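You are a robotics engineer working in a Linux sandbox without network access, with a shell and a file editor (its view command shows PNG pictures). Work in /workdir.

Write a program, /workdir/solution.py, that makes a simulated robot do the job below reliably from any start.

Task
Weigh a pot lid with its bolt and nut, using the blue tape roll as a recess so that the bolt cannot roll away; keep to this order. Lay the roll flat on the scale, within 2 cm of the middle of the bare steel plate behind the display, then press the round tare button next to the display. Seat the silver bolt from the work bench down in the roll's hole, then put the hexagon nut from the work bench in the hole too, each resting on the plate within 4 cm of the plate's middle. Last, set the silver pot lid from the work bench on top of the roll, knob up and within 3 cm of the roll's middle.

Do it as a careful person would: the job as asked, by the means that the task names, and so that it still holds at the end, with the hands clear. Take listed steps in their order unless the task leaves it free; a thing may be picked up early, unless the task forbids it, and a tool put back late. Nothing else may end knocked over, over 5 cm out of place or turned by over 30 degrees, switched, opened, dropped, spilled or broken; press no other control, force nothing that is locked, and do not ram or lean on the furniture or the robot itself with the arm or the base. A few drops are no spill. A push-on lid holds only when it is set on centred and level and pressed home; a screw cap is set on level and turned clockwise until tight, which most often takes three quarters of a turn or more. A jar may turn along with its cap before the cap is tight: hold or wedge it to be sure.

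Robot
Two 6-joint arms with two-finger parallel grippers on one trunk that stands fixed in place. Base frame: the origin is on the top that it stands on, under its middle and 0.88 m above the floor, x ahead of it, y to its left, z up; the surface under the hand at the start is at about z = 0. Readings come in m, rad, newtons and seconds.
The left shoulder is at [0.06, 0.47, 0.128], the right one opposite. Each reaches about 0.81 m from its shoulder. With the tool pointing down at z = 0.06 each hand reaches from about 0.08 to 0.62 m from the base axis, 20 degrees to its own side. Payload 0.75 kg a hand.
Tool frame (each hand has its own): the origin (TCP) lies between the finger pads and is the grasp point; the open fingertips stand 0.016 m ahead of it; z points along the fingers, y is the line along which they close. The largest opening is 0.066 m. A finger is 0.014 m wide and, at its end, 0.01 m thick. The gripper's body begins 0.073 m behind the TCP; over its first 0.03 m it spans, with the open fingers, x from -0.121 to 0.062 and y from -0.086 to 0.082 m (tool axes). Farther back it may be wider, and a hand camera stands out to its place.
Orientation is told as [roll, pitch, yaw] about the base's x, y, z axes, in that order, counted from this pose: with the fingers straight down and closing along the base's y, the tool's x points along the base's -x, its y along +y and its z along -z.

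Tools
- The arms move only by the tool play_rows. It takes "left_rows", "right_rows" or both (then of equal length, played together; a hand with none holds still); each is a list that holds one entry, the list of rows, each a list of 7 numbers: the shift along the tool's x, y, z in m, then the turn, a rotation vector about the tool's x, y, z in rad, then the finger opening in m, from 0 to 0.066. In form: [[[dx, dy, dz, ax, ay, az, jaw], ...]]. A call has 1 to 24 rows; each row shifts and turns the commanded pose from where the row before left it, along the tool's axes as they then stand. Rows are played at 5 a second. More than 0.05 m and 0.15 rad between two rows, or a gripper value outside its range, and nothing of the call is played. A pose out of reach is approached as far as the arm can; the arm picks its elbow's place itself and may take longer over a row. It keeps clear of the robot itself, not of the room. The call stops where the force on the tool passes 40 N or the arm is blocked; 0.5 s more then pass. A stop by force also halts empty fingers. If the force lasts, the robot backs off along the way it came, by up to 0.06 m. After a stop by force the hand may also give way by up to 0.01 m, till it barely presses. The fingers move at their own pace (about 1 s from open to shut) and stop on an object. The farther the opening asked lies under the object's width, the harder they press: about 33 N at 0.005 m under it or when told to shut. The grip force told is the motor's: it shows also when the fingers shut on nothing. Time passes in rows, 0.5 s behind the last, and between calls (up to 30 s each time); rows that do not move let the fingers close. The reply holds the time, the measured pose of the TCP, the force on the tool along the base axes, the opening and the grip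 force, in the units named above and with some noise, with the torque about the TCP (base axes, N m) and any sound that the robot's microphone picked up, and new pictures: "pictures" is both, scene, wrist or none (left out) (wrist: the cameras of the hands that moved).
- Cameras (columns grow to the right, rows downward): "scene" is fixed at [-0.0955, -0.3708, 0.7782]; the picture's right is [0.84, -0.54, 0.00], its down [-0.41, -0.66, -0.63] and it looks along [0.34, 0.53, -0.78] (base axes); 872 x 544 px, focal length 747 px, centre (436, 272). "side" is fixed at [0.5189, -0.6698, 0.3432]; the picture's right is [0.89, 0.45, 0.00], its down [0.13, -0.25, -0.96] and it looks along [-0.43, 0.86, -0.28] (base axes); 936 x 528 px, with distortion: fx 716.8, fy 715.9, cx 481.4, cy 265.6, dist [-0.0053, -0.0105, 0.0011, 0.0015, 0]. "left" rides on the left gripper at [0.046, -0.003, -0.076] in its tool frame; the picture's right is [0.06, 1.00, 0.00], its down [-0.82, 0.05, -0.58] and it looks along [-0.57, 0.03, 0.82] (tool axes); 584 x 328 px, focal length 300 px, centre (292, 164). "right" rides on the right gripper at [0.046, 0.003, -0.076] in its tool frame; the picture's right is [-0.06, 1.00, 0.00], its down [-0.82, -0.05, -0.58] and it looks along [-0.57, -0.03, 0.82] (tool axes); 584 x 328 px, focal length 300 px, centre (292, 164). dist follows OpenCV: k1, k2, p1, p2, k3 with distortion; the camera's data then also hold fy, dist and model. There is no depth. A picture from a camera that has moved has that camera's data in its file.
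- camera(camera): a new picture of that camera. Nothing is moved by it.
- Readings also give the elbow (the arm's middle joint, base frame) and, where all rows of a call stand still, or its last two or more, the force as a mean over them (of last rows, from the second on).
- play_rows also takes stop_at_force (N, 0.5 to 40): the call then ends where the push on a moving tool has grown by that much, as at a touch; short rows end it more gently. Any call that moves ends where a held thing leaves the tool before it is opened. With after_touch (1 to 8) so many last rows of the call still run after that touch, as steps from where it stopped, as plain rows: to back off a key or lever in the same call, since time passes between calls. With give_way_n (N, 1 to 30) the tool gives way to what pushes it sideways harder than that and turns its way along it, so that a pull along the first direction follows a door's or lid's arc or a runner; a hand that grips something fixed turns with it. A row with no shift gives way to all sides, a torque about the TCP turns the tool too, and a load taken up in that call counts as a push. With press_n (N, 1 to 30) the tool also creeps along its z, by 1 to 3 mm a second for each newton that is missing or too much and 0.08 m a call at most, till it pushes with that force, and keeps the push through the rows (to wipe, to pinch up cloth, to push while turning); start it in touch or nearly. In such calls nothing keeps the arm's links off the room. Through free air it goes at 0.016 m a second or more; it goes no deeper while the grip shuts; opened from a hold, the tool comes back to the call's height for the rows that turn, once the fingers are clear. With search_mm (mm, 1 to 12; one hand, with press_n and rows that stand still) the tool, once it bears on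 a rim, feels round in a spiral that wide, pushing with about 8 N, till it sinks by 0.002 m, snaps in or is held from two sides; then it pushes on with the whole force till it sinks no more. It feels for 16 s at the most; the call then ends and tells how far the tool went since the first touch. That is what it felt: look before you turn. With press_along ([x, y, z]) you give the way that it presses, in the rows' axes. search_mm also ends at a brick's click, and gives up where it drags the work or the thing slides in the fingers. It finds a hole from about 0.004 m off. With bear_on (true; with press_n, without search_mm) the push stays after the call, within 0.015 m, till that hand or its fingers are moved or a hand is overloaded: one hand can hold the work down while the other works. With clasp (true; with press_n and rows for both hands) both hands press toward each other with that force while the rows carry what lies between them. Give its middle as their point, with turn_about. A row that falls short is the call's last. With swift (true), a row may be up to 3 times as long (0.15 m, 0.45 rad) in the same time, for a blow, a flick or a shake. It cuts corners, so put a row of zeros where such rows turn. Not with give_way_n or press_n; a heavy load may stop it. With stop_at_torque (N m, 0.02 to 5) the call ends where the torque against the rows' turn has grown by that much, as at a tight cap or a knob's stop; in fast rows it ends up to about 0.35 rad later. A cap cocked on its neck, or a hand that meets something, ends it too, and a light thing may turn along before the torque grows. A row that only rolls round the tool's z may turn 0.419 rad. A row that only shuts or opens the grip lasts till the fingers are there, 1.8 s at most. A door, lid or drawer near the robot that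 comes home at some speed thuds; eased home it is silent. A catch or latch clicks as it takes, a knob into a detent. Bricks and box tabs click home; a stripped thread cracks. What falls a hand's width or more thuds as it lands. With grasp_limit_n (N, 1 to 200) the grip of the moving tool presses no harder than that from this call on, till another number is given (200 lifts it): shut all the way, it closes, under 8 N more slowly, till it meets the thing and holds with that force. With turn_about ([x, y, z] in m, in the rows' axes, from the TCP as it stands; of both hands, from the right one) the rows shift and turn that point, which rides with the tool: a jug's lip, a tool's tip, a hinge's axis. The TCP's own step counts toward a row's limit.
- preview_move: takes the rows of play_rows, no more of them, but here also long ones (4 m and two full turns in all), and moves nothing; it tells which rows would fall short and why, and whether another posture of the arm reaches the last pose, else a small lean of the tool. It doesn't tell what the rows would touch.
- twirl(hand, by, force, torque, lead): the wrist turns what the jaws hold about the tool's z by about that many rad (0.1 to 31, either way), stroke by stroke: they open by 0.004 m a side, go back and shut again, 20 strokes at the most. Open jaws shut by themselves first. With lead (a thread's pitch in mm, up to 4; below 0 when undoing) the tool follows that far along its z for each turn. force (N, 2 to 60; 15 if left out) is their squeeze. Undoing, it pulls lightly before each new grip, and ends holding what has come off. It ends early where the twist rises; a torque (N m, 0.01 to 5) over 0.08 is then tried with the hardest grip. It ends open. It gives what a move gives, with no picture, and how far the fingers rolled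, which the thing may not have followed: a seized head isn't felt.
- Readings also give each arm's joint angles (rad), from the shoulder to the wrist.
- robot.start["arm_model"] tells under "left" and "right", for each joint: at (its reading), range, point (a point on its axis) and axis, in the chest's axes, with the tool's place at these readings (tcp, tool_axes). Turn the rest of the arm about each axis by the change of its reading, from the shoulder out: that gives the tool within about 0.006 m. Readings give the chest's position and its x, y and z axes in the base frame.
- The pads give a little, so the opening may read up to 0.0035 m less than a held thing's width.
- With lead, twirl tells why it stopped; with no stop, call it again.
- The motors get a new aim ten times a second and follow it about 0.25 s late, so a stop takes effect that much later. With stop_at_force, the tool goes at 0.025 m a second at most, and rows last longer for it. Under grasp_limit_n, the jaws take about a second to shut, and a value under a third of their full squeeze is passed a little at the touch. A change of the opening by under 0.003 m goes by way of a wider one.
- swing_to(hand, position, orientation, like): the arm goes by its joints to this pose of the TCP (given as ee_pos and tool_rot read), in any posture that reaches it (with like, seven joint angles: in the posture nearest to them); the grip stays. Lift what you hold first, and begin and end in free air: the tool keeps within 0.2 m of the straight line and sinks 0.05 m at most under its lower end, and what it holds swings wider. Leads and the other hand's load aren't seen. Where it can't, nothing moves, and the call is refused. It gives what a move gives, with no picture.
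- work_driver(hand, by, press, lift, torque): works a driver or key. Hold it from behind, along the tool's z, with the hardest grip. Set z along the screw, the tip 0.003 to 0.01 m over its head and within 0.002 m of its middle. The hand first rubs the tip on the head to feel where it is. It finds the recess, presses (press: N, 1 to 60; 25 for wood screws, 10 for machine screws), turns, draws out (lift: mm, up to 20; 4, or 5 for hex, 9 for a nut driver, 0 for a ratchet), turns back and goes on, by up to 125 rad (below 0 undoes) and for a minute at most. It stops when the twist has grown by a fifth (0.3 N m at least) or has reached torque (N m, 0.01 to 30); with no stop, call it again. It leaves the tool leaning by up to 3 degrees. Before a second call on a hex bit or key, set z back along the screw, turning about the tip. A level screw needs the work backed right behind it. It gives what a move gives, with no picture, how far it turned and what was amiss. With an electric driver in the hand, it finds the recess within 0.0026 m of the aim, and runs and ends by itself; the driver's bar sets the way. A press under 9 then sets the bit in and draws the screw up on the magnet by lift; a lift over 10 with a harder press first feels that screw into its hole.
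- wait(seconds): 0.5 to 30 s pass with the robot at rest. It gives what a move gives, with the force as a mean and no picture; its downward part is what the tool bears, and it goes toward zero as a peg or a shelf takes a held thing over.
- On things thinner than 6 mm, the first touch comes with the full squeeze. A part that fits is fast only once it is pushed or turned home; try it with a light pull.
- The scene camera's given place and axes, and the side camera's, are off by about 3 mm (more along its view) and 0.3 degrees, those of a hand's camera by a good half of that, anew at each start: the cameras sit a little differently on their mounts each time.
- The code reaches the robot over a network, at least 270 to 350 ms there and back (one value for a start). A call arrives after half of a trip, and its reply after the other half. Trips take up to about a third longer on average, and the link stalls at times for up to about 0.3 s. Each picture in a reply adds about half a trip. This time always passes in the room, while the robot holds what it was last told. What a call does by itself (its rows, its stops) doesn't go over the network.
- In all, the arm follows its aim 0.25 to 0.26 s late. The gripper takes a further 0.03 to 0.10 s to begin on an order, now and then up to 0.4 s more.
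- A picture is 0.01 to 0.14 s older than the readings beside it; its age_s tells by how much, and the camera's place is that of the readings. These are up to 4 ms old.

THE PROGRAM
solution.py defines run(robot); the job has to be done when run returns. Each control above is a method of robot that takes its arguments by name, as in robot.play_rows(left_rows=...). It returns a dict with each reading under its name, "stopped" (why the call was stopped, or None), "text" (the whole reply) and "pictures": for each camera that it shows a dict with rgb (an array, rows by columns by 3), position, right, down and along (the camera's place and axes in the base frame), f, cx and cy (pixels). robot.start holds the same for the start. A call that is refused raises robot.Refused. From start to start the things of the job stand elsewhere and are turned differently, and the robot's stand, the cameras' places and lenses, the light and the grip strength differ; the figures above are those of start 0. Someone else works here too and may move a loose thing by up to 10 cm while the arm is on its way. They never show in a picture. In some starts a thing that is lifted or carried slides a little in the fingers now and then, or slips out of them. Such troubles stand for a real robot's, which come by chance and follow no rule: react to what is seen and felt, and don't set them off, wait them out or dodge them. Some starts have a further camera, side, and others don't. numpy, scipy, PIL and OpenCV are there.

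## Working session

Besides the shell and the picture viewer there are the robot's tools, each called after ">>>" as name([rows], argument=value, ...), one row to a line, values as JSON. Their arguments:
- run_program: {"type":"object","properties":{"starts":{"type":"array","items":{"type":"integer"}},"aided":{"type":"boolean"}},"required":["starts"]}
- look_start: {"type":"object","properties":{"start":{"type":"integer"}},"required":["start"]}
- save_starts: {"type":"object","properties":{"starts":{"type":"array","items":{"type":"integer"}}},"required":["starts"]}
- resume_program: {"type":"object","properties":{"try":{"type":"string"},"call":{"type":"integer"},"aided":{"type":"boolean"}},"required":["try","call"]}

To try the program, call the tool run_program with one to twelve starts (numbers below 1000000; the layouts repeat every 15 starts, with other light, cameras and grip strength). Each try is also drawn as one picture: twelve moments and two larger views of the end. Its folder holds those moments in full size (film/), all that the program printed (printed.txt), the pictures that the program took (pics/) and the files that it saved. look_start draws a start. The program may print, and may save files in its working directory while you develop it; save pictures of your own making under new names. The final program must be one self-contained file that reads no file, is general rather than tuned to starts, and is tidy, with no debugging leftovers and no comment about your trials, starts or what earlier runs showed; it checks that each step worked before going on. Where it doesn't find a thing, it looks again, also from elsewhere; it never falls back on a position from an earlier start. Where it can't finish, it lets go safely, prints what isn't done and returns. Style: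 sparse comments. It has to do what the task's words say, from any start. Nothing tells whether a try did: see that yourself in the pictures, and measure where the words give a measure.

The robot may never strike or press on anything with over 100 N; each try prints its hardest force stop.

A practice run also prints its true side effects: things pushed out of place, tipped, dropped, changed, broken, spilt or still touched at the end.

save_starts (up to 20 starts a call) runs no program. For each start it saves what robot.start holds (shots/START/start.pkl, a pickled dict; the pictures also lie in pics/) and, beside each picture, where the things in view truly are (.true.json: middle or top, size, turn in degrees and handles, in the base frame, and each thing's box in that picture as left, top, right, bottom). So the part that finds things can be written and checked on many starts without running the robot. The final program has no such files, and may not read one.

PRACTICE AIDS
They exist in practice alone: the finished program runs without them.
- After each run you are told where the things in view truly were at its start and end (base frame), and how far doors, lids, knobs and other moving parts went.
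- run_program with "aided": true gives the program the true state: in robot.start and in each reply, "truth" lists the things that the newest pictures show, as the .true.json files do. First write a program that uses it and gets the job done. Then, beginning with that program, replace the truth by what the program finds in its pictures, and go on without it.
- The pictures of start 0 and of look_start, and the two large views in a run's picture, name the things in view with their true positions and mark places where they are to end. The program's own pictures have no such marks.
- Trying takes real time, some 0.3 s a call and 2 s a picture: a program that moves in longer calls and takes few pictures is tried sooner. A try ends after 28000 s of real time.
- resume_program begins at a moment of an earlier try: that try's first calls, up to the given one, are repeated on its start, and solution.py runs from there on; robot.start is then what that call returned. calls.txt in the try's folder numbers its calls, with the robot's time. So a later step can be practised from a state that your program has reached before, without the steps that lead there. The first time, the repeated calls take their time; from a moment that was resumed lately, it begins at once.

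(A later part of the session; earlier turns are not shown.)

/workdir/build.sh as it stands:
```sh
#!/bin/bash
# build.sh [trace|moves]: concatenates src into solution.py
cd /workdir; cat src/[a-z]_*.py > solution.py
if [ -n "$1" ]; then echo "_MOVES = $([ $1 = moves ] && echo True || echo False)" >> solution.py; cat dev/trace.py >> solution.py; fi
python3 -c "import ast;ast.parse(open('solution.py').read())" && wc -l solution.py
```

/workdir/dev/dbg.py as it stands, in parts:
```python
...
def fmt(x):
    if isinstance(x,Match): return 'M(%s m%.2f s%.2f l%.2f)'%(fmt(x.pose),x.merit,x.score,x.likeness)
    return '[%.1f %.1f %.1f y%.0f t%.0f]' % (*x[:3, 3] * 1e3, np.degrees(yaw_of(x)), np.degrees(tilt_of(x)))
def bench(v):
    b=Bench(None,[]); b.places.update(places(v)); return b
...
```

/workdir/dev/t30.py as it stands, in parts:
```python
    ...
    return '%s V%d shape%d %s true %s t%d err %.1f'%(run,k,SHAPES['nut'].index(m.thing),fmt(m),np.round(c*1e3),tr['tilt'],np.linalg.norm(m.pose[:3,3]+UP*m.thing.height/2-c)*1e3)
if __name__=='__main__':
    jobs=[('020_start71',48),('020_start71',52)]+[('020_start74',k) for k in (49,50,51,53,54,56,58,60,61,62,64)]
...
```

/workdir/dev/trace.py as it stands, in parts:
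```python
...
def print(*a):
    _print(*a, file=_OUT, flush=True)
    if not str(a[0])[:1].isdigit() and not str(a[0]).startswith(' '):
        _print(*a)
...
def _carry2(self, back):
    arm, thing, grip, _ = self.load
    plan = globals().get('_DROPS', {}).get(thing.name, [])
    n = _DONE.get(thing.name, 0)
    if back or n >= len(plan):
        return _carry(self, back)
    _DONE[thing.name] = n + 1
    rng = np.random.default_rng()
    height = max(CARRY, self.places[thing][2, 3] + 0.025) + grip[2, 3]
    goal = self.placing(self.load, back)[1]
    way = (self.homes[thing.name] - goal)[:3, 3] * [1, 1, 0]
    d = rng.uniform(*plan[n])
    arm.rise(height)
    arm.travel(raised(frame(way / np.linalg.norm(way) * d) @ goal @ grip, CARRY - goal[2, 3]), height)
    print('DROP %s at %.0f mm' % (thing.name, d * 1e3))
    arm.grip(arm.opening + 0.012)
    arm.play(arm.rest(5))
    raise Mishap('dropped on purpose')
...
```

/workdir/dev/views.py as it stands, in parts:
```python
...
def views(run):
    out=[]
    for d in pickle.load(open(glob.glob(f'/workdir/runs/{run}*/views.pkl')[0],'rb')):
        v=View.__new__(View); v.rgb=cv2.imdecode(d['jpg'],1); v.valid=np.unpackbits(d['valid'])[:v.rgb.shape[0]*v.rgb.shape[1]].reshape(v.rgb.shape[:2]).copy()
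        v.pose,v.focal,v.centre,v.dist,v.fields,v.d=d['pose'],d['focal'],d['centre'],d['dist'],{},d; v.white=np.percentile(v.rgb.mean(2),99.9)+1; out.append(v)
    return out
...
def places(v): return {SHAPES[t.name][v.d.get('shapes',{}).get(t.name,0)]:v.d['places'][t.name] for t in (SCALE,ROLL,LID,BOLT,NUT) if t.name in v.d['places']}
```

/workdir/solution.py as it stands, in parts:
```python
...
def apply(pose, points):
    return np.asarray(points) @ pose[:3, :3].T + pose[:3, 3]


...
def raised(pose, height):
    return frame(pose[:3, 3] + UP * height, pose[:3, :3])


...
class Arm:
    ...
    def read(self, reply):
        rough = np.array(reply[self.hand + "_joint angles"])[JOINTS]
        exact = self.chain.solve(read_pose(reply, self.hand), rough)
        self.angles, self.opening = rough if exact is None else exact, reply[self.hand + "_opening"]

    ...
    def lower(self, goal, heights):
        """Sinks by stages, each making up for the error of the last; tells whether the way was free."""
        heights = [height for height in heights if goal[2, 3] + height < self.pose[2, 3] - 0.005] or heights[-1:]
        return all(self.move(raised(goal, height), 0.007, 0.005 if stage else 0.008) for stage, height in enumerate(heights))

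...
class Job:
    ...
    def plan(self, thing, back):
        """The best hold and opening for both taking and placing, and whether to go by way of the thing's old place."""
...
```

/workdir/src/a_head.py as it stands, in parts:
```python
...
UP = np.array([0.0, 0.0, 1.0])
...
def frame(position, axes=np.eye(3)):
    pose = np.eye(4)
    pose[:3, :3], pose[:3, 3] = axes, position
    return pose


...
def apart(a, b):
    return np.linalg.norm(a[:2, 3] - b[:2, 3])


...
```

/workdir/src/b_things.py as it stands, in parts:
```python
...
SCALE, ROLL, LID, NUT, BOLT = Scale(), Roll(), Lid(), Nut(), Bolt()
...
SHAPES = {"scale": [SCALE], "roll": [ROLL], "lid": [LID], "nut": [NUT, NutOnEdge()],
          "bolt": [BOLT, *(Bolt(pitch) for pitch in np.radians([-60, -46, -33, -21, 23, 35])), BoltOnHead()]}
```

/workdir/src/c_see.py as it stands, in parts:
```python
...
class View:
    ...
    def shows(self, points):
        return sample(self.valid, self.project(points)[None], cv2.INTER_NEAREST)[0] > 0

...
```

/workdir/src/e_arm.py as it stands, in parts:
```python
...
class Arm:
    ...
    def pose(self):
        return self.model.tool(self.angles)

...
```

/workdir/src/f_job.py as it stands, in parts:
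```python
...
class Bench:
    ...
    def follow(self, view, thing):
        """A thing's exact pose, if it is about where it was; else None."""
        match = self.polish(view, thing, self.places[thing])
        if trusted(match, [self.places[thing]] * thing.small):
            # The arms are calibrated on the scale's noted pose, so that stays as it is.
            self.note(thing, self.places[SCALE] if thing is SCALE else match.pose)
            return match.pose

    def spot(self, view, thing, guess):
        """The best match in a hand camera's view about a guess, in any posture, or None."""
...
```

```bash
cd /workdir/dev && cat > t31.py <<'E'
from dbg import *
import sys
from multiprocessing import Pool
cv2.setNumThreads(1)
def one(run):
    out=[]
    for k,v in enumerate(views(run)):
        if not v.d['hand'] or 'find:nut' not in v.d['tag'] or 'nut' not in v.d['truth']: continue
        b=bench(v); b.seated=[BOLT]
        tr=v.d['truth']['nut']; c=np.array(tr['centre'])+v.d['off']
        if apart(frame(c),b.places[ROLL])>.06 or not v.shows(c[None])[0] or BOLT not in b.places: continue
        for o in (ROLL,BOLT): b.follow(v,o)
        m=b.spot(v,NUT,b.places[ROLL][:3,3])
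        out.append((run,k,SHAPES['nut'].index(m.thing),m.merit,np.linalg.norm(m.pose[:3,3]+UP*m.thing.height/2-c)*1e3,fmt(m),np.round(c*1e3),tr['tilt']))
        if len(out)>3: break
    return out
if __name__=='__main__':
    runs=[os.path.basename(os.path.dirname(p)) for p in sorted(glob.glob('/workdir/runs/0[12]*/views.pkl')) if os.path.basename(os.path.dirname(p))[:3] in ('014','015','017','018','020')]
    R=[r for o in Pool(2).map(one,runs,1) for r in o]
    good=[r for r in R if r[4]<4]
    print(len(R),'views; good',len(good),'merit pct',np.percentile([r[3] for r in good],[0,10,50]).round(2))
    for r in R:
        if r[4]>=4 or r[3]<.58: print('%s V%d sh%d m%.2f err %.1f %s true %s t%d'%r)
E
time python3 t31.py
```

```text
63 views; good 48 merit pct [0.5  0.54 0.67]
014_start32 V24 sh0 m0.76 err 4.1 M([333.7 -50.0 20.6 y45 t0] m0.76 s0.88 l0.80) true [334. -53.  22.] t0
015_start36 V38 sh1 m0.49 err 43.3 M([291.9 -78.4 18.7 y28 t0] m0.49 s0.59 l0.76) true [279. -42.  47.] t0
015_start36 V43 sh0 m0.55 err 0.6 M([294.8 -55.1 18.1 y44 t0] m0.55 s0.70 l0.70) true [294. -55.  22.] t0
015_start37 V39 sh0 m0.57 err 0.8 M([316.8 1.5 18.3 y34 t0] m0.57 s0.72 l0.70) true [316.   1.  22.] t180
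015_start38 V36 sh0 m0.50 err 0.7 M([305.2 35.4 18.2 y-1 t0] m0.50 s0.64 l0.70) true [305.  35.  22.] t180
015_start40 V38 sh1 m0.51 err 0.6 M([312.7 -70.3 17.8 y103 t0] m0.51 s0.55 l0.91) true [313. -70.  26.] t90
018_start53 V37 sh1 m0.41 err 93.0 M([410.4 23.1 17.8 y87 t0] m0.41 s0.52 l0.70) true [322.  52.  26.] t90
018_start53 V38 sh1 m0.42 err 42.0 M([341.6 14.6 18.2 y149 t0] m0.42 s0.53 l0.70) true [322.  52.  26.] t90
018_start53 V39 sh1 m0.54 err 1.0 M([322.5 52.4 18.5 y47 t0] m0.54 s0.69 l0.70) true [322.  52.  26.] t90
018_start54 V38 sh0 m0.56 err 0.7 M([304.9 -11.2 18.0 y34 t0] m0.56 s0.71 l0.70) true [305. -11.  22.] t180
018_start54 V39 sh0 m0.58 err 0.6 M([304.1 -10.8 17.6 y34 t0] m0.58 s0.73 l0.70) true [305. -11.  22.] t180
018_start56 V38 sh1 m0.55 err 1.9 M([317.3 36.8 19.3 y164 t0] m0.55 s0.69 l0.70) true [318.  36.  26.] t90
018_start56 V39 sh1 m0.39 err 82.4 M([270.9 103.4 17.8 y-4 t0] m0.39 s0.49 l0.70) true [318.  36.  26.] t90
018_start56 V40 sh1 m0.54 err 0.8 M([319.1 36.4 18.4 y164 t0] m0.54 s0.68 l0.70) true [318.  36.  26.] t90
018_start58 V40 sh0 m0.40 err 34.3 M([315.8 -45.6 29.6 y48 t0] m0.40 s0.50 l0.70) true [323. -13.  26.] t90
018_start58 V41 sh0 m0.35 err 24.8 M([319.2 1.6 41.8 y16 t0] m0.35 s0.44 l0.70) true [323. -13.  26.] t90
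018_start58 V42 sh1 m0.48 err 43.8 M([293.5 -45.6 19.0 y121 t0] m0.48 s0.61 l0.70) true [323. -13.  26.] t90
018_start58 V45 sh0 m0.43 err 19.7 M([309.5 -27.1 18.1 y44 t0] m0.43 s0.55 l0.70) true [323. -13.  26.] t90
018_start59 V46 sh1 m0.47 err 102.5 M([389.4 -55.8 18.6 y172 t0] m0.47 s0.59 l0.70) true [308.   6.  26.] t90
018_start59 V47 sh1 m0.43 err 29.9 M([286.8 -15.0 18.0 y54 t0] m0.43 s0.54 l0.70) true [308.   6.  26.] t90
018_start59 V48 sh0 m0.34 err 27.6 M([291.1 -1.3 42.6 y32 t0] m0.34 s0.43 l0.70) true [308.   6.  26.] t90
018_start59 V51 sh0 m0.34 err 14.6 M([300.8 -6.0 18.2 y3 t0] m0.34 s0.43 l0.70) true [308.   6.  26.] t90
020_start72 V43 sh1 m0.50 err 1.4 M([341.8 -103.5 18.1 y90 t0] m0.50 s0.61 l0.75) true [ 341. -103.   26.] t90
020_start72 V44 sh1 m0.53 err 1.7 M([342.0 -101.3 18.0 y87 t0] m0.53 s0.63 l0.77) true [ 341. -103.   26.] t90
020_start72 V45 sh1 m0.45 err 47.1 M([297.6 -83.9 17.2 y25 t0] m0.45 s0.56 l0.71) true [ 341. -103.   26.] t90
020_start74 V51 sh0 m0.56 err 2.2 M([334.6 -14.3 29.7 y1 t0] m0.56 s0.71 l0.70) true [334. -16.  32.] t4
020_start75 V49 sh0 m0.37 err 4.9 M([313.3 -6.0 18.3 y53 t0] m0.37 s0.47 l0.70) true [310.  -7.  26.] t90
real	3m22.156s
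user	6m27.340s
sys	0m9.801s
```

```bash
cd /workdir && python3 - <<'E'
p='dev/trace.py'; s=open(p).read()
s=s.replace('''    d = rng.uniform(*plan[n])
''','''    if plan[n] == 'bolt':
        way = (apply(self.places[BOLT], [rng.uniform(-0.015, 0.02), rng.uniform(-0.002, 0.002), 0]) - goal[:3, 3]) * [1, 1, 0]
        d = np.linalg.norm(way)
    else:
        d = rng.uniform(*plan[n])
''')
s=s.replace('''    print('DROP %s at''','''    if plan[n] == 'bolt':
        arm.lower(raised(frame(way) @ goal @ grip, 0.02), [0.012, 0.0])
    print('DROP %s at''')
open(p,'w').write(s)
E
./build.sh trace && cat >> solution.py <<'E'
_NOSIDE=0.5
_DROPS={'nut':['bolt','bolt']}
E
```

```text
1462 solution.py
```

>>> run_program(starts=[78,79,80,81,82,83], aided=true)

```text
start 78: the program ran to its end; ended at 347 s after 143 calls; force stops 0; side effects: none; picture: runs/021_start78/film.png
truly, at the start (base frame, m): masking tape middle [0.322, -0.234, 0.013], turned 8.0 degrees; kitchen scale pan top [0.323, -0.031, 0.018], turned -90.0 degrees; kitchen scale tare button middle [0.219, -0.086, 0.019], slid to -0.0 (shut 0.0, open 0.002); bolt middle [0.193, -0.177, 0.009], turned -90.0 degrees; nut middle [0.219, 0.165, 0.004], turned -26.0 degrees; metal lid middle [0.35, 0.17, 0.031], turned -90.0 degrees; kitchen scale middle [0.305, -0.031, 0.009], turned -90.0 degrees; copper drum middle [0.588, -0.189, 0.072], turned -70.0 degrees; sanding block middle [0.27, 0.32, 0.015], turned -10.0 degrees; hand brush middle [0.4, 0.42, 0.039], turned -87.0 degrees; copper drum middle [0.62, -0.508, 0.072], turned -20.0 degrees
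truly, at the end (base frame, m): masking tape middle [0.32, -0.032, 0.031], turned 2.0 degrees; kitchen scale pan top [0.323, -0.031, 0.018], turned -90.0 degrees; kitchen scale tare button middle [0.219, -0.086, 0.019], slid to -0.0 (shut 0.0, open 0.002); bolt middle [0.314, -0.025, 0.027], turned -152.0 degrees; nut middle [0.318, -0.043, 0.026], turned 13.0 degrees; metal lid middle [0.321, -0.032, 0.058], turned -90.0 degrees; polish tin middle [0.265, 0.47, 0.014], turned -80.0 degrees; sanding block middle [0.27, 0.32, 0.015], turned -10.0 degrees; hand brush middle [0.4, 0.42, 0.039], turned -87.0 degrees; degreaser bottle trigger middle [0.375, 0.659, 0.18], turned to -0.0 degrees (shut 0.0, open 20.0); degreaser bottle middle [0.385, 0.63, 0.112], turned -70.0 degrees; index card middle [0.25, 0.65, 0.001], turned -86.0 degrees; ink pad middle [0.143, 0.675, 0.008], turned 0.0 degrees; copper drum middle [0.6, 0.44, 0.072], turned -90.0 degrees
truly, parts that move: kitchen scale tare button slides from 0 (shut) to 2 (open) mm: -0 at the start, -0 to 2 on the way, -0 at the end; degreaser bottle trigger turns from 0 (shut) to 20 (open) degrees: -0 at the start, -0 to -0 on the way, -0 at the end
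CAMERAS scene right left side
DROP nut at 26 mm
nut: dropped on purpose
Done.
END calls 143 time 347 real 486

start 79: the program ran to its end; ended at 402 s after 156 calls; force stops 0; side effects: none; picture: runs/021_start79/film.png
truly, at the start (base frame, m): masking tape middle [0.324, -0.296, 0.013], turned -59.0 degrees; kitchen scale pan top [0.323, -0.081, 0.018], turned -90.0 degrees; kitchen scale tare button middle [0.219, -0.136, 0.019], slid to -0.0 (shut 0.0, open 0.002); bolt middle [0.192, -0.23, 0.009], turned 3.0 degrees; nut middle [0.232, 0.14, 0.004], turned 150.0 degrees; metal lid middle [0.35, 0.12, 0.031], turned -90.0 degrees; kitchen scale middle [0.305, -0.081, 0.009], turned -90.0 degrees; sanding block middle [0.27, 0.27, 0.015], turned -10.0 degrees; hand brush middle [0.4, 0.37, 0.039], turned -87.0 degrees; copper drum middle [0.588, -0.239, 0.072], turned -70.0 degrees; copper drum middle [0.62, -0.558, 0.072], turned -20.0 degrees; polish tin middle [0.265, 0.42, 0.014], turned -80.0 degrees; copper drum middle [0.6, 0.39, 0.072], turned -90.0 degrees
truly, at the end (base frame, m): masking tape middle [0.321, -0.08, 0.031], turned -60.0 degrees; kitchen scale pan top [0.323, -0.081, 0.018], turned -90.0 degrees; kitchen scale tare button middle [0.219, -0.136, 0.019], slid to -0.0 (shut 0.0, open 0.002); bolt middle [0.319, -0.075, 0.027], turned 26.0 degrees; metal lid middle [0.323, -0.08, 0.058], turned -89.0 degrees; degreaser bottle trigger middle [0.375, 0.609, 0.18], turned to -0.0 degrees (shut 0.0, open 20.0); polish tin middle [0.265, 0.42, 0.014], turned -80.0 degrees; hand brush middle [0.4, 0.37, 0.039], turned -87.0 degrees; degreaser bottle middle [0.385, 0.58, 0.112], turned -70.0 degrees; sanding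 block middle [0.27, 0.27, 0.015], turned -10.0 degrees; index card middle [0.25, 0.6, 0.001], turned -86.0 degrees; ink pad middle [0.143, 0.625, 0.008], turned 0.0 degrees; copper drum middle [0.6, 0.39, 0.072], turned -90.0 degrees; rubber stamp middle [0.385, 0.73, 0.039], turned -90.0 degrees; steel parts dish middle [0.235, 0.76, 0.021], turned -90.0 degrees; kitchen scale middle [0.305, -0.081, 0.009], turned -90.0 degrees
truly, parts that move: kitchen scale tare button slides from 0 (shut) to 2 (open) mm: -0 at the start, -0 to 2 on the way, -0 at the end; degreaser bottle trigger turns from 0 (shut) to 20 (open) degrees: -0 at the start, -0 to -0 on the way, -0 at the end
CAMERAS scene right left side
DROP nut at 27 mm
nut: dropped on purpose
Done.
END calls 156 time 402 real 553

start 80: the program ran to its end; ended at 342 s after 146 calls; force stops 0; side effects: none; picture: runs/021_start80/film.png
truly, at the start (base frame, m): masking tape middle [0.325, -0.226, 0.013], turned -66.0 degrees; kitchen scale pan top [0.323, -0.031, 0.018], turned -90.0 degrees; kitchen scale tare button middle [0.219, -0.086, 0.019], slid to -0.0 (shut 0.0, open 0.002); bolt middle [0.197, -0.218, 0.009], turned -149.0 degrees; nut middle [0.207, 0.079, 0.004], turned -6.0 degrees; metal lid middle [0.38, 0.164, 0.031], turned -91.0 degrees; kitchen scale middle [0.305, -0.031, 0.009], turned -90.0 degrees; copper drum middle [0.588, -0.189, 0.072], turned -70.0 degrees; sanding block middle [0.27, 0.32, 0.015], turned -10.0 degrees; hand brush middle [0.4, 0.42, 0.039], turned -87.0 degrees; copper drum middle [0.62, -0.508, 0.072], turned -20.0 degrees
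truly, at the end (base frame, m): masking tape middle [0.325, -0.026, 0.031], turned -64.0 degrees; kitchen scale pan top [0.323, -0.031, 0.018], turned -90.0 degrees; kitchen scale tare button middle [0.219, -0.086, 0.019], slid to -0.0 (shut 0.0, open 0.002); bolt middle [0.316, -0.021, 0.027], turned -153.0 degrees; nut middle [0.338, -0.029, 0.026], turned 11.0 degrees; metal lid middle [0.325, -0.029, 0.058], turned -151.0 degrees; polish tin middle [0.265, 0.47, 0.014], turned -80.0 degrees; sanding block middle [0.27, 0.32, 0.015], turned -10.0 degrees; hand brush middle [0.4, 0.42, 0.039], turned -87.0 degrees; degreaser bottle trigger middle [0.375, 0.659, 0.18], turned to -0.0 degrees (shut 0.0, open 20.0); degreaser bottle middle [0.385, 0.63, 0.112], turned -70.0 degrees; index card middle [0.25, 0.65, 0.001], turned -86.0 degrees; ink pad middle [0.143, 0.675, 0.008], turned 0.0 degrees; copper drum middle [0.6, 0.44, 0.072], turned -90.0 degrees; pot handle middle [0.046, 0.703, 0.008], turned -81.0 degrees; copper drum middle [0.62, -0.508, 0.072], turned -20.0 degrees
truly, parts that move: kitchen scale tare button slides from 0 (shut) to 2 (open) mm: -0 at the start, -0 to 2 on the way, -0 at the end; degreaser bottle trigger turns from 0 (shut) to 20 (open) degrees: -0 at the start, -0 to -0 on the way, -0 at the end
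CAMERAS scene right left
DROP nut at 26 mm
nut: dropped on purpose
Done.
END calls 146 time 342 real 430

start 81: the program ran to its end; ended at 362 s after 147 calls; force stops 0; side effects: none; picture: runs/021_start81/film.png
truly, at the start (base frame, m): masking tape middle [0.33, -0.269, 0.013], turned 7.0 degrees; kitchen scale pan top [0.323, -0.081, 0.018], turned -90.0 degrees; kitchen scale tare button middle [0.219, -0.136, 0.019], slid to -0.0 (shut 0.0, open 0.002); bolt middle [0.198, -0.281, 0.009], turned 109.0 degrees; nut middle [0.215, 0.056, 0.004], turned 32.0 degrees; metal lid middle [0.372, 0.115, 0.031], turned -1.0 degrees; kitchen scale middle [0.305, -0.081, 0.009], turned -90.0 degrees; sanding block middle [0.27, 0.27, 0.015], turned -10.0 degrees; copper drum middle [0.588, -0.239, 0.072], turned -70.0 degrees; hand brush middle [0.4, 0.37, 0.039], turned -87.0 degrees
truly, at the end (base frame, m): masking tape middle [0.321, -0.083, 0.031], turned 5.0 degrees; kitchen scale pan top [0.323, -0.081, 0.018], turned -90.0 degrees; kitchen scale tare button middle [0.219, -0.136, 0.019], slid to -0.0 (shut 0.0, open 0.002); bolt middle [0.32, -0.075, 0.027], turned 24.0 degrees; nut middle [0.316, -0.06, 0.026], turned 11.0 degrees; metal lid middle [0.321, -0.082, 0.058], turned -77.0 degrees; degreaser bottle trigger middle [0.375, 0.609, 0.18], turned to -0.0 degrees (shut 0.0, open 20.0); polish tin middle [0.265, 0.42, 0.014], turned -80.0 degrees; degreaser bottle middle [0.385, 0.58, 0.112], turned -70.0 degrees; hand brush middle [0.4, 0.37, 0.039], turned -87.0 degrees; sanding block middle [0.27, 0.27, 0.015], turned -10.0 degrees; index card middle [0.25, 0.6, 0.001], turned -86.0 degrees; ink pad middle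 [0.143, 0.625, 0.008], turned 0.0 degrees; copper drum middle [0.6, 0.39, 0.072], turned -90.0 degrees; rubber stamp middle [0.385, 0.73, 0.039], turned -90.0 degrees; steel parts dish middle [0.235, 0.76, 0.021], turned -90.0 degrees
truly, parts that move: kitchen scale tare button slides from 0 (shut) to 2 (open) mm: -0 at the start, -0 to 2 on the way, -0 at the end; degreaser bottle trigger turns from 0 (shut) to 20 (open) degrees: -0 at the start, -0 to -0 on the way, -0 at the end
CAMERAS scene right left
DROP nut at 25 mm
nut: dropped on purpose
Done.
END calls 147 time 362 real 472

start 82: the program ran to its end; ended at 415 s after 160 calls; force stops 0; side effects: none; picture: runs/021_start82/film.png
truly, at the start (base frame, m): masking tape middle [0.34, -0.21, 0.013], turned -90.0 degrees; kitchen scale pan top [0.323, -0.031, 0.018], turned -90.0 degrees; kitchen scale tare button middle [0.219, -0.086, 0.019], slid to -0.0 (shut 0.0, open 0.002); bolt middle [0.231, -0.164, 0.009], turned -71.0 degrees; nut middle [0.211, 0.169, 0.004], turned -101.0 degrees; metal lid middle [0.35, 0.17, 0.031], turned -90.0 degrees; kitchen scale middle [0.305, -0.031, 0.009], turned -90.0 degrees; copper drum middle [0.588, -0.189, 0.072], turned -70.0 degrees; sanding block middle [0.27, 0.32, 0.015], turned -10.0 degrees; hand brush middle [0.4, 0.42, 0.039], turned -87.0 degrees; copper drum middle [0.62, -0.508, 0.072], turned -20.0 degrees
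truly, at the end (base frame, m): masking tape middle [0.321, -0.03, 0.031], turned -90.0 degrees; kitchen scale pan top [0.323, -0.031, 0.018], turned -90.0 degrees; kitchen scale tare button middle [0.219, -0.086, 0.019], slid to -0.0 (shut 0.0, open 0.002); bolt middle [0.314, -0.023, 0.027], turned -153.0 degrees; nut middle [0.299, -0.012, 0.026], turned -146.0 degrees; metal lid middle [0.321, -0.032, 0.058], turned -120.0 degrees; polish tin middle [0.265, 0.47, 0.014], turned -80.0 degrees; sanding block middle [0.27, 0.32, 0.015], turned -10.0 degrees; hand brush middle [0.4, 0.42, 0.039], turned -87.0 degrees; degreaser bottle trigger middle [0.375, 0.659, 0.18], turned to -0.0 degrees (shut 0.0, open 20.0); degreaser bottle middle [0.385, 0.63, 0.112], turned -70.0 degrees; index card middle [0.25, 0.65, 0.001], turned -86.0 degrees; ink pad middle [0.143, 0.675, 0.008], turned 0.0 degrees; copper drum middle [0.6, 0.44, 0.072], turned -90.0 degrees; pot handle middle [0.046, 0.703, 0.008], turned -81.0 degrees; copper drum middle [0.62, -0.508, 0.072], turned -20.0 degrees
truly, parts that move: kitchen scale tare button slides from 0 (shut) to 2 (open) mm: -0 at the start, -0 to 2 on the way, -0 at the end; degreaser bottle trigger turns from 0 (shut) to 20 (open) degrees: -0 at the start, -0 to -0 on the way, -0 at the end
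CAMERAS scene right left side
DROP nut at 25 mm
nut: dropped on purpose
lid: it is no longer there
Done.
END calls 160 time 415 real 549

start 83: the program ran to its end; ended at 426 s after 171 calls; force stops 0; side effects: none; picture: runs/021_start83/film.png
truly, at the start (base frame, m): masking tape middle [0.325, -0.176, 0.013], turned 85.0 degrees; kitchen scale pan top [0.323, 0.019, 0.018], turned -90.0 degrees; kitchen scale tare button middle [0.219, -0.036, 0.019], slid to -0.0 (shut 0.0, open 0.002); bolt middle [0.199, -0.139, 0.009], turned 7.0 degrees; nut middle [0.197, 0.189, 0.004], turned 179.0 degrees; metal lid middle [0.35, 0.22, 0.031], turned -90.0 degrees; kitchen scale middle [0.305, 0.019, 0.009], turned -90.0 degrees; sanding block middle [0.27, 0.37, 0.015], turned -10.0 degrees; hand brush middle [0.4, 0.47, 0.039], turned -87.0 degrees; copper drum middle [0.588, -0.139, 0.072], turned -70.0 degrees; copper drum middle [0.6, 0.49, 0.072], turned -90.0 degrees; polish tin middle [0.265, 0.52, 0.014], turned -80.0 degrees
truly, at the end (base frame, m): masking tape middle [0.318, 0.016, 0.031], turned 105.0 degrees; kitchen scale pan top [0.323, 0.019, 0.018], turned -90.0 degrees; kitchen scale tare button middle [0.219, -0.036, 0.019], slid to -0.0 (shut 0.0, open 0.002); bolt middle [0.32, 0.027, 0.027], turned 28.0 degrees; nut middle [0.325, 0.045, 0.026], turned -170.0 degrees; metal lid middle [0.318, 0.015, 0.058], turned -90.0 degrees; sanding block middle [0.27, 0.37, 0.015], turned -10.0 degrees; polish tin middle [0.265, 0.52, 0.014], turned -80.0 degrees; hand brush middle [0.4, 0.47, 0.039], turned -87.0 degrees; degreaser bottle trigger middle [0.375, 0.709, 0.18], turned to -0.0 degrees (shut 0.0, open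 20.0); degreaser bottle middle [0.385, 0.68, 0.112], turned -70.0 degrees; index card middle [0.25, 0.7, 0.001], turned -86.0 degrees; ink pad middle [0.143, 0.725, 0.008], turned 0.0 degrees; copper drum middle [0.6, 0.49, 0.072], turned -90.0 degrees; copper drum middle [0.62, -0.458, 0.072], turned -20.0 degrees
truly, parts that move: kitchen scale tare button slides from 0 (shut) to 2 (open) mm: -0 at the start, -0 to 2 on the way, -0 at the end; degreaser bottle trigger turns from 0 (shut) to 20 (open) degrees: -0 at the start, -0 to -0 on the way, -0 at the end
CAMERAS scene right left
DROP nut at 30 mm
nut: dropped on purpose
roll: it has been displaced
Done.
END calls 171 time 426 real 534
```

```bash
cd /workdir && for s in 79 83; do echo == $s; awk '/DROP nut/{p=1} p' runs/021_start$s/trace.txt | grep -v "lower\|swing\|touch" | cut -c1-190 | head -34; done; for s in 78 80 81 82; do grep "spot.*nut" runs/021_start$s/trace.txt | tail -n +2| cut -c1-150; done
```

```text
== 79
DROP nut at 27 mm
   MOVED 112 nut [0.324, -0.071, 0.041] -> [0.323, -0.055, 0.026] tilt 90
113 place  !! dropped on purpose
nut: dropped on purpose
119 follow V22 roll -> [326.9 -73.4 17.8 y-0 t0] M0([326.9 -73.4 17.8 y-0 t0] m0.96 l1.00) true [325.7 -74.4 18.5 y-60 t0] t0
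119 follow V22 bolt -> [325.2 -68.6 18.1 y27 t0] M0([325.2 -68.6 18.1 y27 t0] m0.61 l0.76) true [323.7 -69.4 18.5 y26 t0] t0
119 spot V22 nut -> M1([327.9 -48.3 20.4 y16 t0] m0.57 l0.71) true [327.7 -49.4 22.0 y-163 t0] t90
121 follow V23 roll -> [326.2 -74.6 17.9 y0 t0] M0([326.2 -74.6 17.9 y0 t0] m0.95 l1.00) true [325.7 -74.4 18.5 y-60 t0] t0
121 follow V23 bolt -> [323.9 -70.0 18.7 y24 t0] M0([323.9 -70.0 18.7 y24 t0] m0.70 l0.74) true [323.7 -69.4 18.5 y26 t0] t0
121 spot V23 nut -> M0([331.3 -52.3 18.3 y37 t0] m0.44 l0.70) true [327.7 -49.4 22.0 y-163 t0] t90
123 follow V24 roll -> [326.7 -74.4 17.6 y0 t0] M0([326.7 -74.4 17.6 y0 t0] m0.96 l1.00) true [325.7 -74.4 18.5 y-60 t0] t0
123 follow V24 bolt -> [323.9 -68.4 19.0 y26 t0] M0([323.9 -68.4 19.0 y26 t0] m0.65 l0.82) true [323.7 -69.4 18.5 y26 t0] t0
123 spot V24 nut -> M0([325.8 -42.0 42.4 y53 t0] m0.48 l0.70) true [327.7 -49.4 22.0 y-163 t0] t90
128 follow V25 roll -> [326.7 -74.5 18.0 y0 t0] M0([326.7 -74.5 18.0 y0 t0] m0.94 l1.00) true [325.7 -74.4 18.5 y-60 t0] t0
128 follow V25 bolt -> [324.0 -69.2 19.2 y27 t0] M0([324.0 -69.2 19.2 y27 t0] m0.54 l0.75) true [323.7 -69.4 18.5 y26 t0] t0
128 spot V25 nut -> M1([226.3 -101.5 17.6 y0 t0] m0.40 l0.97) true [327.7 -49.4 22.0 y-163 t0] t90
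130 follow V26 roll -> [326.3 -73.5 17.5 y0 t0] M0([326.3 -73.5 17.5 y0 t0] m0.96 l1.00) true [325.7 -74.4 18.5 y-60 t0] t0
130 follow V26 bolt -> [323.2 -67.7 19.1 y26 t0] M0([323.2 -67.7 19.1 y26 t0] m0.68 l0.79) true [323.7 -69.4 18.5 y26 t0] t0
130 spot V26 nut -> M1([327.6 -49.0 19.9 y15 t0] m0.69 l0.80) true [327.7 -49.4 22.0 y-163 t0] t90
130 follow V26 scale -> [310.1 -74.0 -0.9 y-0 t0] M0([310.1 -74.0 -0.9 y-0 t0] m0.65 l1.00) true [309.7 -75.4 0.0 y0 t0] t0
130 follow V26 roll -> [326.3 -73.5 17.4 y0 t0] M0([326.3 -73.5 17.4 y0 t0] m0.96 l1.00) true [325.7 -74.4 18.5 y-60 t0] t0
130 in_place roll 0.002 -> True true [325.7 -74.4 18.5 y-60 t0] t0
130 in_place nut1 -> True true [327.7 -49.4 18.0 y-163 t0] t90
134 spot V27 lid -> M0([354.8 126.0 2.2 y-0 t0] m0.82 l1.00) true [354.7 125.6 0.0 y-90 t0] t0
134 in_place roll 0.008 -> True true [325.7 -74.4 18.5 y-60 t0] t0
134 in_place lid -> False true [354.7 125.6 0.0 y-90 t0] t0
134 plan lid False -> ((left lid [0.0 6.5 56.7 y-90 lean24]) 0.066 False) true [354.7 125.6 0.0 y-90 t0] t0
137 follow V28 lid -> [355.6 124.9 2.6 y0 t0] M0([355.6 124.9 2.6 y0 t0] m0.70 l1.00) true [354.7 125.6 0.0 y-90 t0] t0
142 pick (left lid [0.0 6.5 56.7 y-90 lean24]) 0.066 -> None grip [0.0 5.8 54.2 y-90 lean24] o37.3 true [354.7 125.6 0.0 y-90 t0] t0
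150 set_down [326.3 -73.5 27.0 y0 t0] -> True grip [0.0 5.8 54.2 y-90 lean24] o37.3
152 place  -> None
155 follow V29 roll -> None M0([328.7 -74.5 16.6 y0 t0] m0.03 l0.00) true [325.7 -74.4 18.5 y-60 t0] t0
155 follow V29 bolt -> None M0([326.5 -66.1 19.4 y35 t0] m0.04 l0.54) true [323.7 -69.4 18.5 y26 t0] t0
155 spot V29 lid -> M0([327.6 -74.1 28.7 y0 t0] m0.70 l1.00) true [327.7 -74.4 27.0 y-89 t0] t0
== 83
DROP nut at 30 mm
   MOVED 109 nut [0.336, 0.039, 0.043] -> [0.331, 0.052, 0.026] tilt 90
110 place  !! dropped on purpose
nut: dropped on purpose
116 follow V20 roll -> [327.0 26.6 17.2 y15 t0] M0([327.0 26.6 17.2 y15 t0] m0.96 l1.00) true [325.9 27.5 18.5 y101 t0] t0
116 follow V20 bolt -> [326.7 32.9 18.7 y-150 t0] M0([326.7 32.9 18.7 y-150 t0] m0.61 l0.82) true [317.9 27.5 18.5 y29 t0] t0
116 spot V20 nut -> M1([328.2 50.5 17.2 y15 t0] m0.58 l0.75) true [327.9 51.5 22.0 y-161 t0] t90
116 follow V20 scale -> [303.0 17.6 -0.9 y-0 t0] M0([303.0 17.6 -0.9 y-0 t0] m0.65 l1.00) true [301.9 18.5 0.0 y0 t0] t0
116 follow V20 roll -> [327.0 26.6 17.2 y15 t0] M0([327.0 26.6 17.2 y15 t0] m0.96 l1.00) true [325.9 27.5 18.5 y101 t0] t0
116 in_place roll 0.002 -> False true [325.9 27.5 18.5 y101 t0] t0
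roll: it has been displaced
118 spot V21 roll -> M0([326.8 26.6 17.3 y15 t0] m0.96 l1.00) true [325.9 27.5 18.5 y101 t0] t0
118 in_place roll -> False true [325.9 27.5 18.5 y101 t0] t0
118 plan roll False -> ((right roll [-4.4 -47.0 21.8 y0 lean16]) 0.0375 False) true [325.9 27.5 18.5 y101 t0] t0
123 follow V22 roll -> [326.1 27.8 17.2 y15 t0] M0([326.1 27.8 17.2 y15 t0] m0.94 l1.00) true [325.9 27.5 18.5 y101 t0] t0
129 pick (right roll [-4.4 -47.0 21.8 y0 lean16]) 0.0375 -> None grip [-3.8 -47.0 18.8 y0 lean16] o18.5 true [322.9 25.5 18.5 y104 t0] t0
129 in_place roll 0.025 -> True true [322.9 25.5 18.5 y104 t0] t0
   MOVED 130 nut [0.331, 0.052, 0.026] -> [0.326, 0.045, 0.026] tilt 90
132 slide  -> None
132 place  -> None
135 spot V23 roll -> M0([315.4 15.9 17.2 y-0 t0] m0.95 l1.00) true [314.9 15.5 18.5 y105 t0] t0
135 follow V23 scale -> [301.7 18.6 -0.1 y-0 t0] M0([301.7 18.6 -0.1 y-0 t0] m0.94 l1.00) true [301.9 18.5 0.0 y0 t0] t0
135 in_place roll -> True true [314.9 15.5 18.5 y105 t0] t0
137 follow V24 roll -> [315.4 15.9 17.2 y-0 t0] M0([315.4 15.9 17.2 y-0 t0] m0.96 l1.00) true [314.9 15.5 18.5 y105 t0] t0
137 spot V24 bolt -> M0([317.1 28.3 17.8 y28 t0] m0.68 l0.74) true [316.9 26.5 18.5 y28 t0] t0
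137 in_place roll 0.002 -> True true [314.9 15.5 18.5 y105 t0] t0
137 in_place bolt -> True true [316.9 26.5 18.5 y28 t0] t0
137 restore  -> None
139 follow V25 roll -> [315.5 15.5 17.3 y-0 t1] M0([315.5 15.5 17.3 y-0 t1] m0.92 l1.00) true [314.9 15.5 18.5 y105 t0] t0
139 follow V25 bolt -> [317.6 26.7 18.6 y28 t0] M0([317.6 26.7 18.6 y28 t0] m0.68 l0.76) true [316.9 26.5 18.5 y28 t0] t0
139 spot V25 nut -> M0([359.3 169.7 29.2 y45 t0] m0.39 l0.70) true [321.9 44.5 22.0 y-170 t0] t90
141 follow V26 roll -> [315.8 16.4 17.3 y-0 t0] M0([315.8 16.4 17.3 y-0 t0] m0.97 l1.00) true [314.9 15.5 18.5 y105 t0] t0
141 follow V26 bolt -> [316.9 27.9 19.1 y28 t0] M0([316.9 27.9 19.1 y28 t0] m0.73 l0.78) true [316.9 26.5 18.5 y28 t0] t0
141 spot V26 nut -> M1([323.0 45.6 18.9 y8 t0] m0.58 l0.71) true [321.9 44.5 22.0 y-170 t0] t90
118 spot V22 nut -> M1([327.0 -39.1 19.9 y11 t0] m0.70 l0.87) true [327.1 -41.1 22.0 y13 t0] t90
121 spot V20 nut -> M1([339.4 -27.9 20.2 y12 t0] m0.67 l0.80) true [340.1 -28.7 22.0 y11 t0] t90
116 spot V20 nut -> M1([312.2 -59.7 18.3 y107 t0] m0.45 l0.82) true [311.6 -59.6 22.0 y11 t0] t90
118 spot V21 nut -> M1([312.3 -59.0 17.9 y11 t0] m0.70 l0.91) true [311.6 -59.6 22.0 y11 t0] t90
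122 spot V22 nut -> M1([301.1 -15.2 18.9 y35 t0] m0.54 l0.70) true [300.8 -15.4 22.0 y-146 t0] t90
124 spot V23 nut -> M1([301.6 -13.9 19.0 y31 t0] m0.59 l0.73) true [300.8 -15.4 22.0 y-146 t0] t90
```

```bash
cd /workdir && ./build.sh trace; sed -n 343,353p runs/020_start71/calls.txt | cut -c1-140; sed -n 336,346p runs/020_start74/calls.txt | cut -c1-140
```

```text
1462 solution.py
343 823.1 s play_rows
344 825.0 s play_rows
345 826.9 s play_rows
346 828.4 s play_rows
347 830.3 s play_rows
348 831.7 s play_rows
349 834.4 s play_rows
350 836.8 s play_rows
351 837.8 s play_rows
352 849.2 s play_rows
353 850.3 s play_rows
336 782.7 s play_rows
337 784.1 s play_rows
338 785.9 s play_rows
339 787.3 s play_rows
340 789.2 s play_rows
341 790.6 s play_rows
342 792.3 s play_rows
343 793.7 s play_rows
344 794.7 s play_rows
345 805.4 s play_rows
346 806.4 s play_rows
```

>>> resume_program(try="020_start74", call=344, aided=true)

```text
start 74: the program ran to its end; ended at 1202 s after 148 calls; force stops 0; side effects: none; picture: runs/022_start74/film.png
truly, at the start (base frame, m): masking tape middle [0.336, -0.199, 0.013], turned -172.0 degrees; kitchen scale pan top [0.323, -0.031, 0.018], turned -90.0 degrees; kitchen scale tare button middle [0.219, -0.086, 0.019], slid to -0.0 (shut 0.0, open 0.002); bolt middle [0.205, -0.23, 0.009], turned 49.0 degrees; nut middle [0.231, 0.217, 0.004], turned -2.0 degrees; metal lid middle [0.35, 0.17, 0.031], turned -90.0 degrees; copper drum middle [0.588, -0.189, 0.072], turned -70.0 degrees; kitchen scale middle [0.305, -0.031, 0.009], turned -90.0 degrees; sanding block middle [0.27, 0.32, 0.015], turned -10.0 degrees; hand brush middle [0.4, 0.42, 0.039], turned -87.0 degrees; copper drum middle [0.62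, -0.508, 0.072], turned -20.0 degrees; polish tin middle [0.265, 0.47, 0.014], turned -80.0 degrees; copper drum middle [0.6, 0.44, 0.072], turned -90.0 degrees
truly, at the end (base frame, m): masking tape middle [0.322, -0.033, 0.031], turned 180.0 degrees; kitchen scale pan top [0.323, -0.031, 0.018], turned -90.0 degrees; kitchen scale tare button middle [0.219, -0.085, 0.019], slid to -0.0 (shut 0.0, open 0.002); bolt middle [0.319, -0.023, 0.024], turned 31.0 degrees; nut middle [0.298, 0.002, 0.047], turned -5.0 degrees; metal lid middle [0.35, 0.17, 0.031], turned -90.0 degrees; polish tin middle [0.265, 0.47, 0.014], turned -80.0 degrees; sanding block middle [0.27, 0.32, 0.015], turned -10.0 degrees; hand brush middle [0.4, 0.42, 0.039], turned -87.0 degrees; degreaser bottle middle [0.385, 0.63, 0.112], turned -70.0 degrees; index card middle [0.25, 0.65, 0.001], turned -86.0 degrees; ink pad middle [0.143, 0.675, 0.008], turned 0.0 degrees; copper drum middle [0.6, 0.44, 0.072], turned -90.0 degrees; pot handle middle [0.046, 0.703, 0.008], turned -81.0 degrees; copper drum middle [0.62, -0.508, 0.072], turned -20.0 degrees
truly, parts that move: kitchen scale tare button slides from 0 (shut) to 2 (open) mm: -0 at the start, -0 to 2 on the way, -0 at the end
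CAMERAS scene side left right
bolt: the grasp missed
Stopped: the nut was not found. Not done: nut in the roll, lid on the roll.
END calls 144 time 1202 real 396
```

>>> resume_program(try="020_start71", call=351, aided=true)

```text
start 71: the program ran to its end; ended at 1287 s after 166 calls; force stops 0; side effects: none; picture: runs/023_start71/film.png
truly, at the start (base frame, m): masking tape middle [0.327, -0.199, 0.013], turned 63.0 degrees; kitchen scale pan top [0.323, 0.019, 0.018], turned -90.0 degrees; kitchen scale tare button middle [0.219, -0.036, 0.019], slid to -0.0 (shut 0.0, open 0.002); bolt middle [0.206, -0.183, 0.009], turned -109.0 degrees; nut middle [0.239, 0.273, 0.004], turned 150.0 degrees; metal lid middle [0.356, 0.211, 0.031], turned 2.0 degrees; kitchen scale middle [0.305, 0.019, 0.009], turned -90.0 degrees; copper drum middle [0.588, -0.139, 0.072], turned -70.0 degrees; sanding block middle [0.27, 0.37, 0.015], turned -10.0 degrees; hand brush middle [0.4, 0.47, 0.039], turned -87.0 degrees; polish tin middle [0.265, 0.52, 0.014], turned -80.0 degrees
truly, at the end (base frame, m): masking tape middle [0.322, 0.014, 0.031], turned 75.0 degrees; kitchen scale pan top [0.323, 0.019, 0.018], turned -90.0 degrees; kitchen scale tare button middle [0.219, -0.036, 0.019], slid to -0.0 (shut 0.0, open 0.002); bolt middle [0.32, 0.018, 0.025], turned 28.0 degrees; nut middle [0.334, 0.003, 0.022], turned 120.0 degrees; metal lid middle [0.321, 0.013, 0.058], turned 2.0 degrees; sanding block middle [0.27, 0.37, 0.015], turned -10.0 degrees; polish tin middle [0.265, 0.52, 0.014], turned -80.0 degrees; hand brush middle [0.4, 0.47, 0.039], turned -87.0 degrees; degreaser bottle trigger middle [0.375, 0.709, 0.18],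 turned to -0.0 degrees (shut 0.0, open 20.0); degreaser bottle middle [0.385, 0.68, 0.112], turned -70.0 degrees; index card middle [0.25, 0.7, 0.001], turned -86.0 degrees; ink pad middle [0.143, 0.725, 0.008], turned 0.0 degrees; copper drum middle [0.6, 0.49, 0.072], turned -90.0 degrees; copper drum middle [0.62, -0.458, 0.072], turned -20.0 degrees
truly, parts that move: kitchen scale tare button slides from 0 (shut) to 2 (open) mm: -0 at the start, -0 to 2 on the way, -0 at the end; degreaser bottle trigger turns from 0 (shut) to 20 (open) degrees: -0 at the start, -0 to -0 on the way, -0 at the end
CAMERAS scene side left right
Done.
END calls 162 time 1286 real 429
```

```bash
cd /workdir && awk '/reads_zero/{p=1} p' runs/022_start74/trace.txt | grep -v "swing\|follow V.* scale\|follow V.* roll" | cut -c1-200 | head -60; echo; awk '/reads_zero/{p=1} p' runs/023_start71/trace.txt | grep  "spot\|pick\|plan\|set_down" | cut -c1-200 | head -20
```

```text
68 reads_zero V15 -> True
68 tare  -> None
70 spot V16 bolt -> M0([270.4 -138.2 0.7 y38 t0] m0.70 l0.97) true [271.8 -134.9 -2.5 y42 t0] t119
70 in_place roll 0.002 -> True true [318.8 -33.9 18.5 y180 t0] t0
70 in_place bolt -> False true [271.8 -134.9 -2.5 y42 t0] t119
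70 plan bolt False -> ((right bolt [-8.7 0.0 19.1 y0 lean8]) 0.0195 False) true [271.8 -134.9 -2.5 y42 t0] t119
73 follow V17 bolt -> [270.4 -138.2 0.8 y-141 t0] M0([270.4 -138.2 0.8 y-141 t0] m0.63 l1.00) true [271.8 -134.9 -2.5 y42 t0] t119
78   lower [260.5 -146.3 19.1 y39 lean8] (0.03 0.015 0.006) -> True err [ 0.4 -0.1  0.5]
79 pick (right bolt [-8.7 0.0 19.1 y0 lean8]) 0.0195 !! the grasp missed
bolt: the grasp missed
84 spot V18 bolt -> M0([275.0 -134.8 -0.0 y39 t0] m0.84 l1.00) true [271.8 -134.9 -2.5 y43 t0] t119
84 in_place roll 0.002 -> True true [318.8 -33.9 18.5 y180 t0] t0
84 in_place bolt -> False true [271.8 -134.9 -2.5 y43 t0] t119
84 plan bolt False -> ((right bolt [-11.0 0.0 18.6 y0 lean0]) 0.0195 False) true [271.8 -134.9 -2.5 y43 t0] t119
87 follow V19 bolt -> [274.2 -135.6 0.7 y38 t0] M0([274.2 -135.6 0.7 y38 t0] m0.77 l0.97) true [271.8 -134.9 -2.5 y43 t0] t119
92   lower [265.6 -142.4 18.6 y38 lean0] (0.03 0.015 0.006) -> True err [0.1 0.6 0.3]
93 pick (right bolt [-11.0 0.0 18.6 y0 lean0]) 0.0195 -> None grip [-10.5 0.0 18.5 y0 lean0] o8.4 true [271.8 -133.9 -2.5 y42 t0] t120
100   lower [306.3 -28.9 36.5 y27 lean0] (0.034 0.022 0.013) -> True err [-0.   0.1  6.9]
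105   touch 0.014 0.0025 -> True at [307.8 -27.9 36.1 y27 lean0] o8.4
105 set_down [315.7 -24.1 18.0 y27 t0] -> True grip [-10.5 0.0 18.5 y0 lean0] o8.4
107 place  -> None
110 spot V21 bolt -> M0([318.0 -22.7 19.2 y28 t0] m0.63 l0.81) true [315.8 -22.9 15.5 y31 t0] t119
110 in_place roll 0.002 -> True true [318.8 -32.9 18.5 y180 t0] t0
110 in_place bolt -> True true [315.8 -22.9 15.5 y31 t0] t119
114 survey nut (V22 V23) -> ([241.7 451.5 0.0 y-4 t0]) true [294.8 2.1 43.0 y-5 t0] t0
117 spot V24 nut -> M1([214.3 476.5 -0.3 y87 t0] m0.15 l0.17) true [294.8 2.1 43.0 y-5 t0] t0
121 spot V25 nut -> M0([281.1 -47.8 42.7 y38 t0] m0.32 l0.70) true [294.8 2.1 43.0 y-5 t0] t0
123 spot V26 nut -> M1([364.8 -75.5 17.0 y67 t0] m0.44 l0.70) true [294.8 2.1 43.0 y-5 t0] t0
125 spot V27 nut -> M1([120.2 -321.8 -0.3 y178 t0] m0.13 l0.34) true [294.8 2.1 43.0 y-5 t0] t0
127 spot V28 nut -> M1([422.9 -269.0 -0.2 y81 t0] m0.23 l0.75) true [294.8 2.1 43.0 y-5 t0] t0
129 spot V29 nut -> M1([216.0 -57.2 19.5 y-2 t0] m0.34 l0.94) true [294.8 2.1 43.0 y-5 t0] t0
132 follow V30 bolt -> [317.9 -23.1 18.9 y28 t0] M0([317.9 -23.1 18.9 y28 t0] m0.71 l0.88) true [315.8 -22.9 15.5 y31 t0] t119
132 spot V30 nut -> M0([294.9 3.1 43.3 y55 t0] m0.50 l0.76) true [294.8 2.1 43.0 y-5 t0] t0
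136 follow V31 lid -> [348.3 172.4 1.8 y0 t0] M0([348.3 172.4 1.8 y0 t0] m0.78 l1.00) true [346.8 170.1 0.0 y-90 t0] t0
136 spot V31 nut -> M1([196.7 45.3 17.5 y95 t0] m0.27 l0.73) true [294.8 2.1 43.0 y-5 t0] t0
138 follow V32 lid -> [347.9 170.2 1.9 y0 t0] M0([347.9 170.2 1.9 y0 t0] m0.76 l1.00) true [346.8 170.1 0.0 y-90 t0] t0
138 spot V32 nut -> M1([397.2 49.0 18.3 y95 t0] m0.40 l0.71) true [294.8 2.1 43.0 y-5 t0] t0
140 spot V33 nut -> M0([307.2 197.8 28.8 y18 t0] m0.28 l0.72) true [294.8 2.1 43.0 y-5 t0] t0
142 follow V34 lid -> [349.1 169.6 2.3 y-0 t0] M0([349.1 169.6 2.3 y-0 t0] m0.71 l1.00) true [346.8 170.1 0.0 y-90 t0] t0
142 spot V34 nut -> M1([403.9 345.1 -0.1 y-6 t0] m0.30 l0.27) true [294.8 2.1 43.0 y-5 t0] t0
Stopped: the nut was not found. Not done: nut in the roll, lid on the roll.
END calls 144 time 1202 real 396

56 spot V20 bolt -> M0([262.0 -136.3 -0.1 y135 t0] m0.80 l1.00) true [261.8 -135.8 -1.5 y132 t0] t60
56 plan bolt False -> ((right bolt [4.8 0.0 17.9 y0 lean8]) 0.0295 False) true [261.8 -135.8 -1.5 y132 t0] t60
65 pick (right bolt [4.8 0.0 17.9 y0 lean8]) 0.0295 -> None grip [4.7 0.0 17.3 y0 lean8] o8.4 true [260.8 -135.8 -1.5 y132 t0] t60
76 set_down [319.7 26.2 18.0 y30 t0] -> True grip [4.7 0.0 17.3 y0 lean8] o8.4
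81 spot V23 bolt -> M0([320.1 24.2 18.2 y33 t0] m0.65 l0.71) true [319.8 22.2 16.5 y28 t0] t60
83 spot V24 nut -> M0([289.2 -61.3 18.1 y22 t0] m0.22 l0.80) true [293.8 102.2 18.0 y118 t0] t0
85 spot V25 nut -> M1([225.1 -45.6 18.2 y6 t0] m0.33 l0.70) true [293.8 102.2 18.0 y118 t0] t0
87 spot V26 nut -> M1([212.8 -45.2 18.1 y80 t0] m0.33 l0.70) true [293.8 102.2 18.0 y118 t0] t0
91 spot V27 nut -> M1([369.6 -62.8 18.6 y6 t0] m0.28 l0.70) true [293.8 102.2 18.0 y118 t0] t0
93 spot V28 nut -> M1([322.9 -41.6 18.3 y9 t0] m0.39 l0.70) true [293.8 102.2 18.0 y118 t0] t0
95 spot V29 nut -> M1([142.4 -237.2 -0.2 y-1 t0] m0.24 l0.42) true [293.8 102.2 18.0 y118 t0] t0
101 spot V32 nut -> M0([203.0 -46.4 18.0 y51 t0] m0.35 l0.77) true [293.8 102.2 18.0 y118 t0] t0
103 spot V33 nut -> M1([419.6 -242.1 0.3 y85 t0] m0.32 l1.00) true [293.8 102.2 18.0 y118 t0] t0
105 spot V34 nut -> M1([96.6 -258.9 -0.3 y112 t0] m0.14 l0.29) true [293.8 102.2 18.0 y118 t0] t0
107 spot V35 nut -> M1([426.4 -209.7 0.1 y107 t0] m0.33 l0.95) true [293.8 102.2 18.0 y118 t0] t0
109 spot V36 nut -> M0([294.1 100.8 19.0 y-2 t0] m0.73 l0.83) true [293.8 102.2 18.0 y118 t0] t0
109 plan nut False -> ((left nut [-2.2 3.8 18.8 y-60 lean16]) 0.032 False) true [293.8 102.2 18.0 y118 t0] t0
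120 pick (left nut [-2.2 3.8 18.8 y-60 lean16]) 0.032 -> None grip [-2.9 5.1 17.1 y-60 lean16] o15.3 true [291.8 101.2 18.0 y118 t0] t0
131 set_down [332.7 8.9 18.0 y0 t0] -> True grip [-2.9 5.1 17.1 y-60 lean16] o15.3
136 spot V39 nut -> M0([334.3 7.6 19.0 y-0 t0] m0.78 l0.87) true [333.8 7.2 18.0 y120 t0] t0
```

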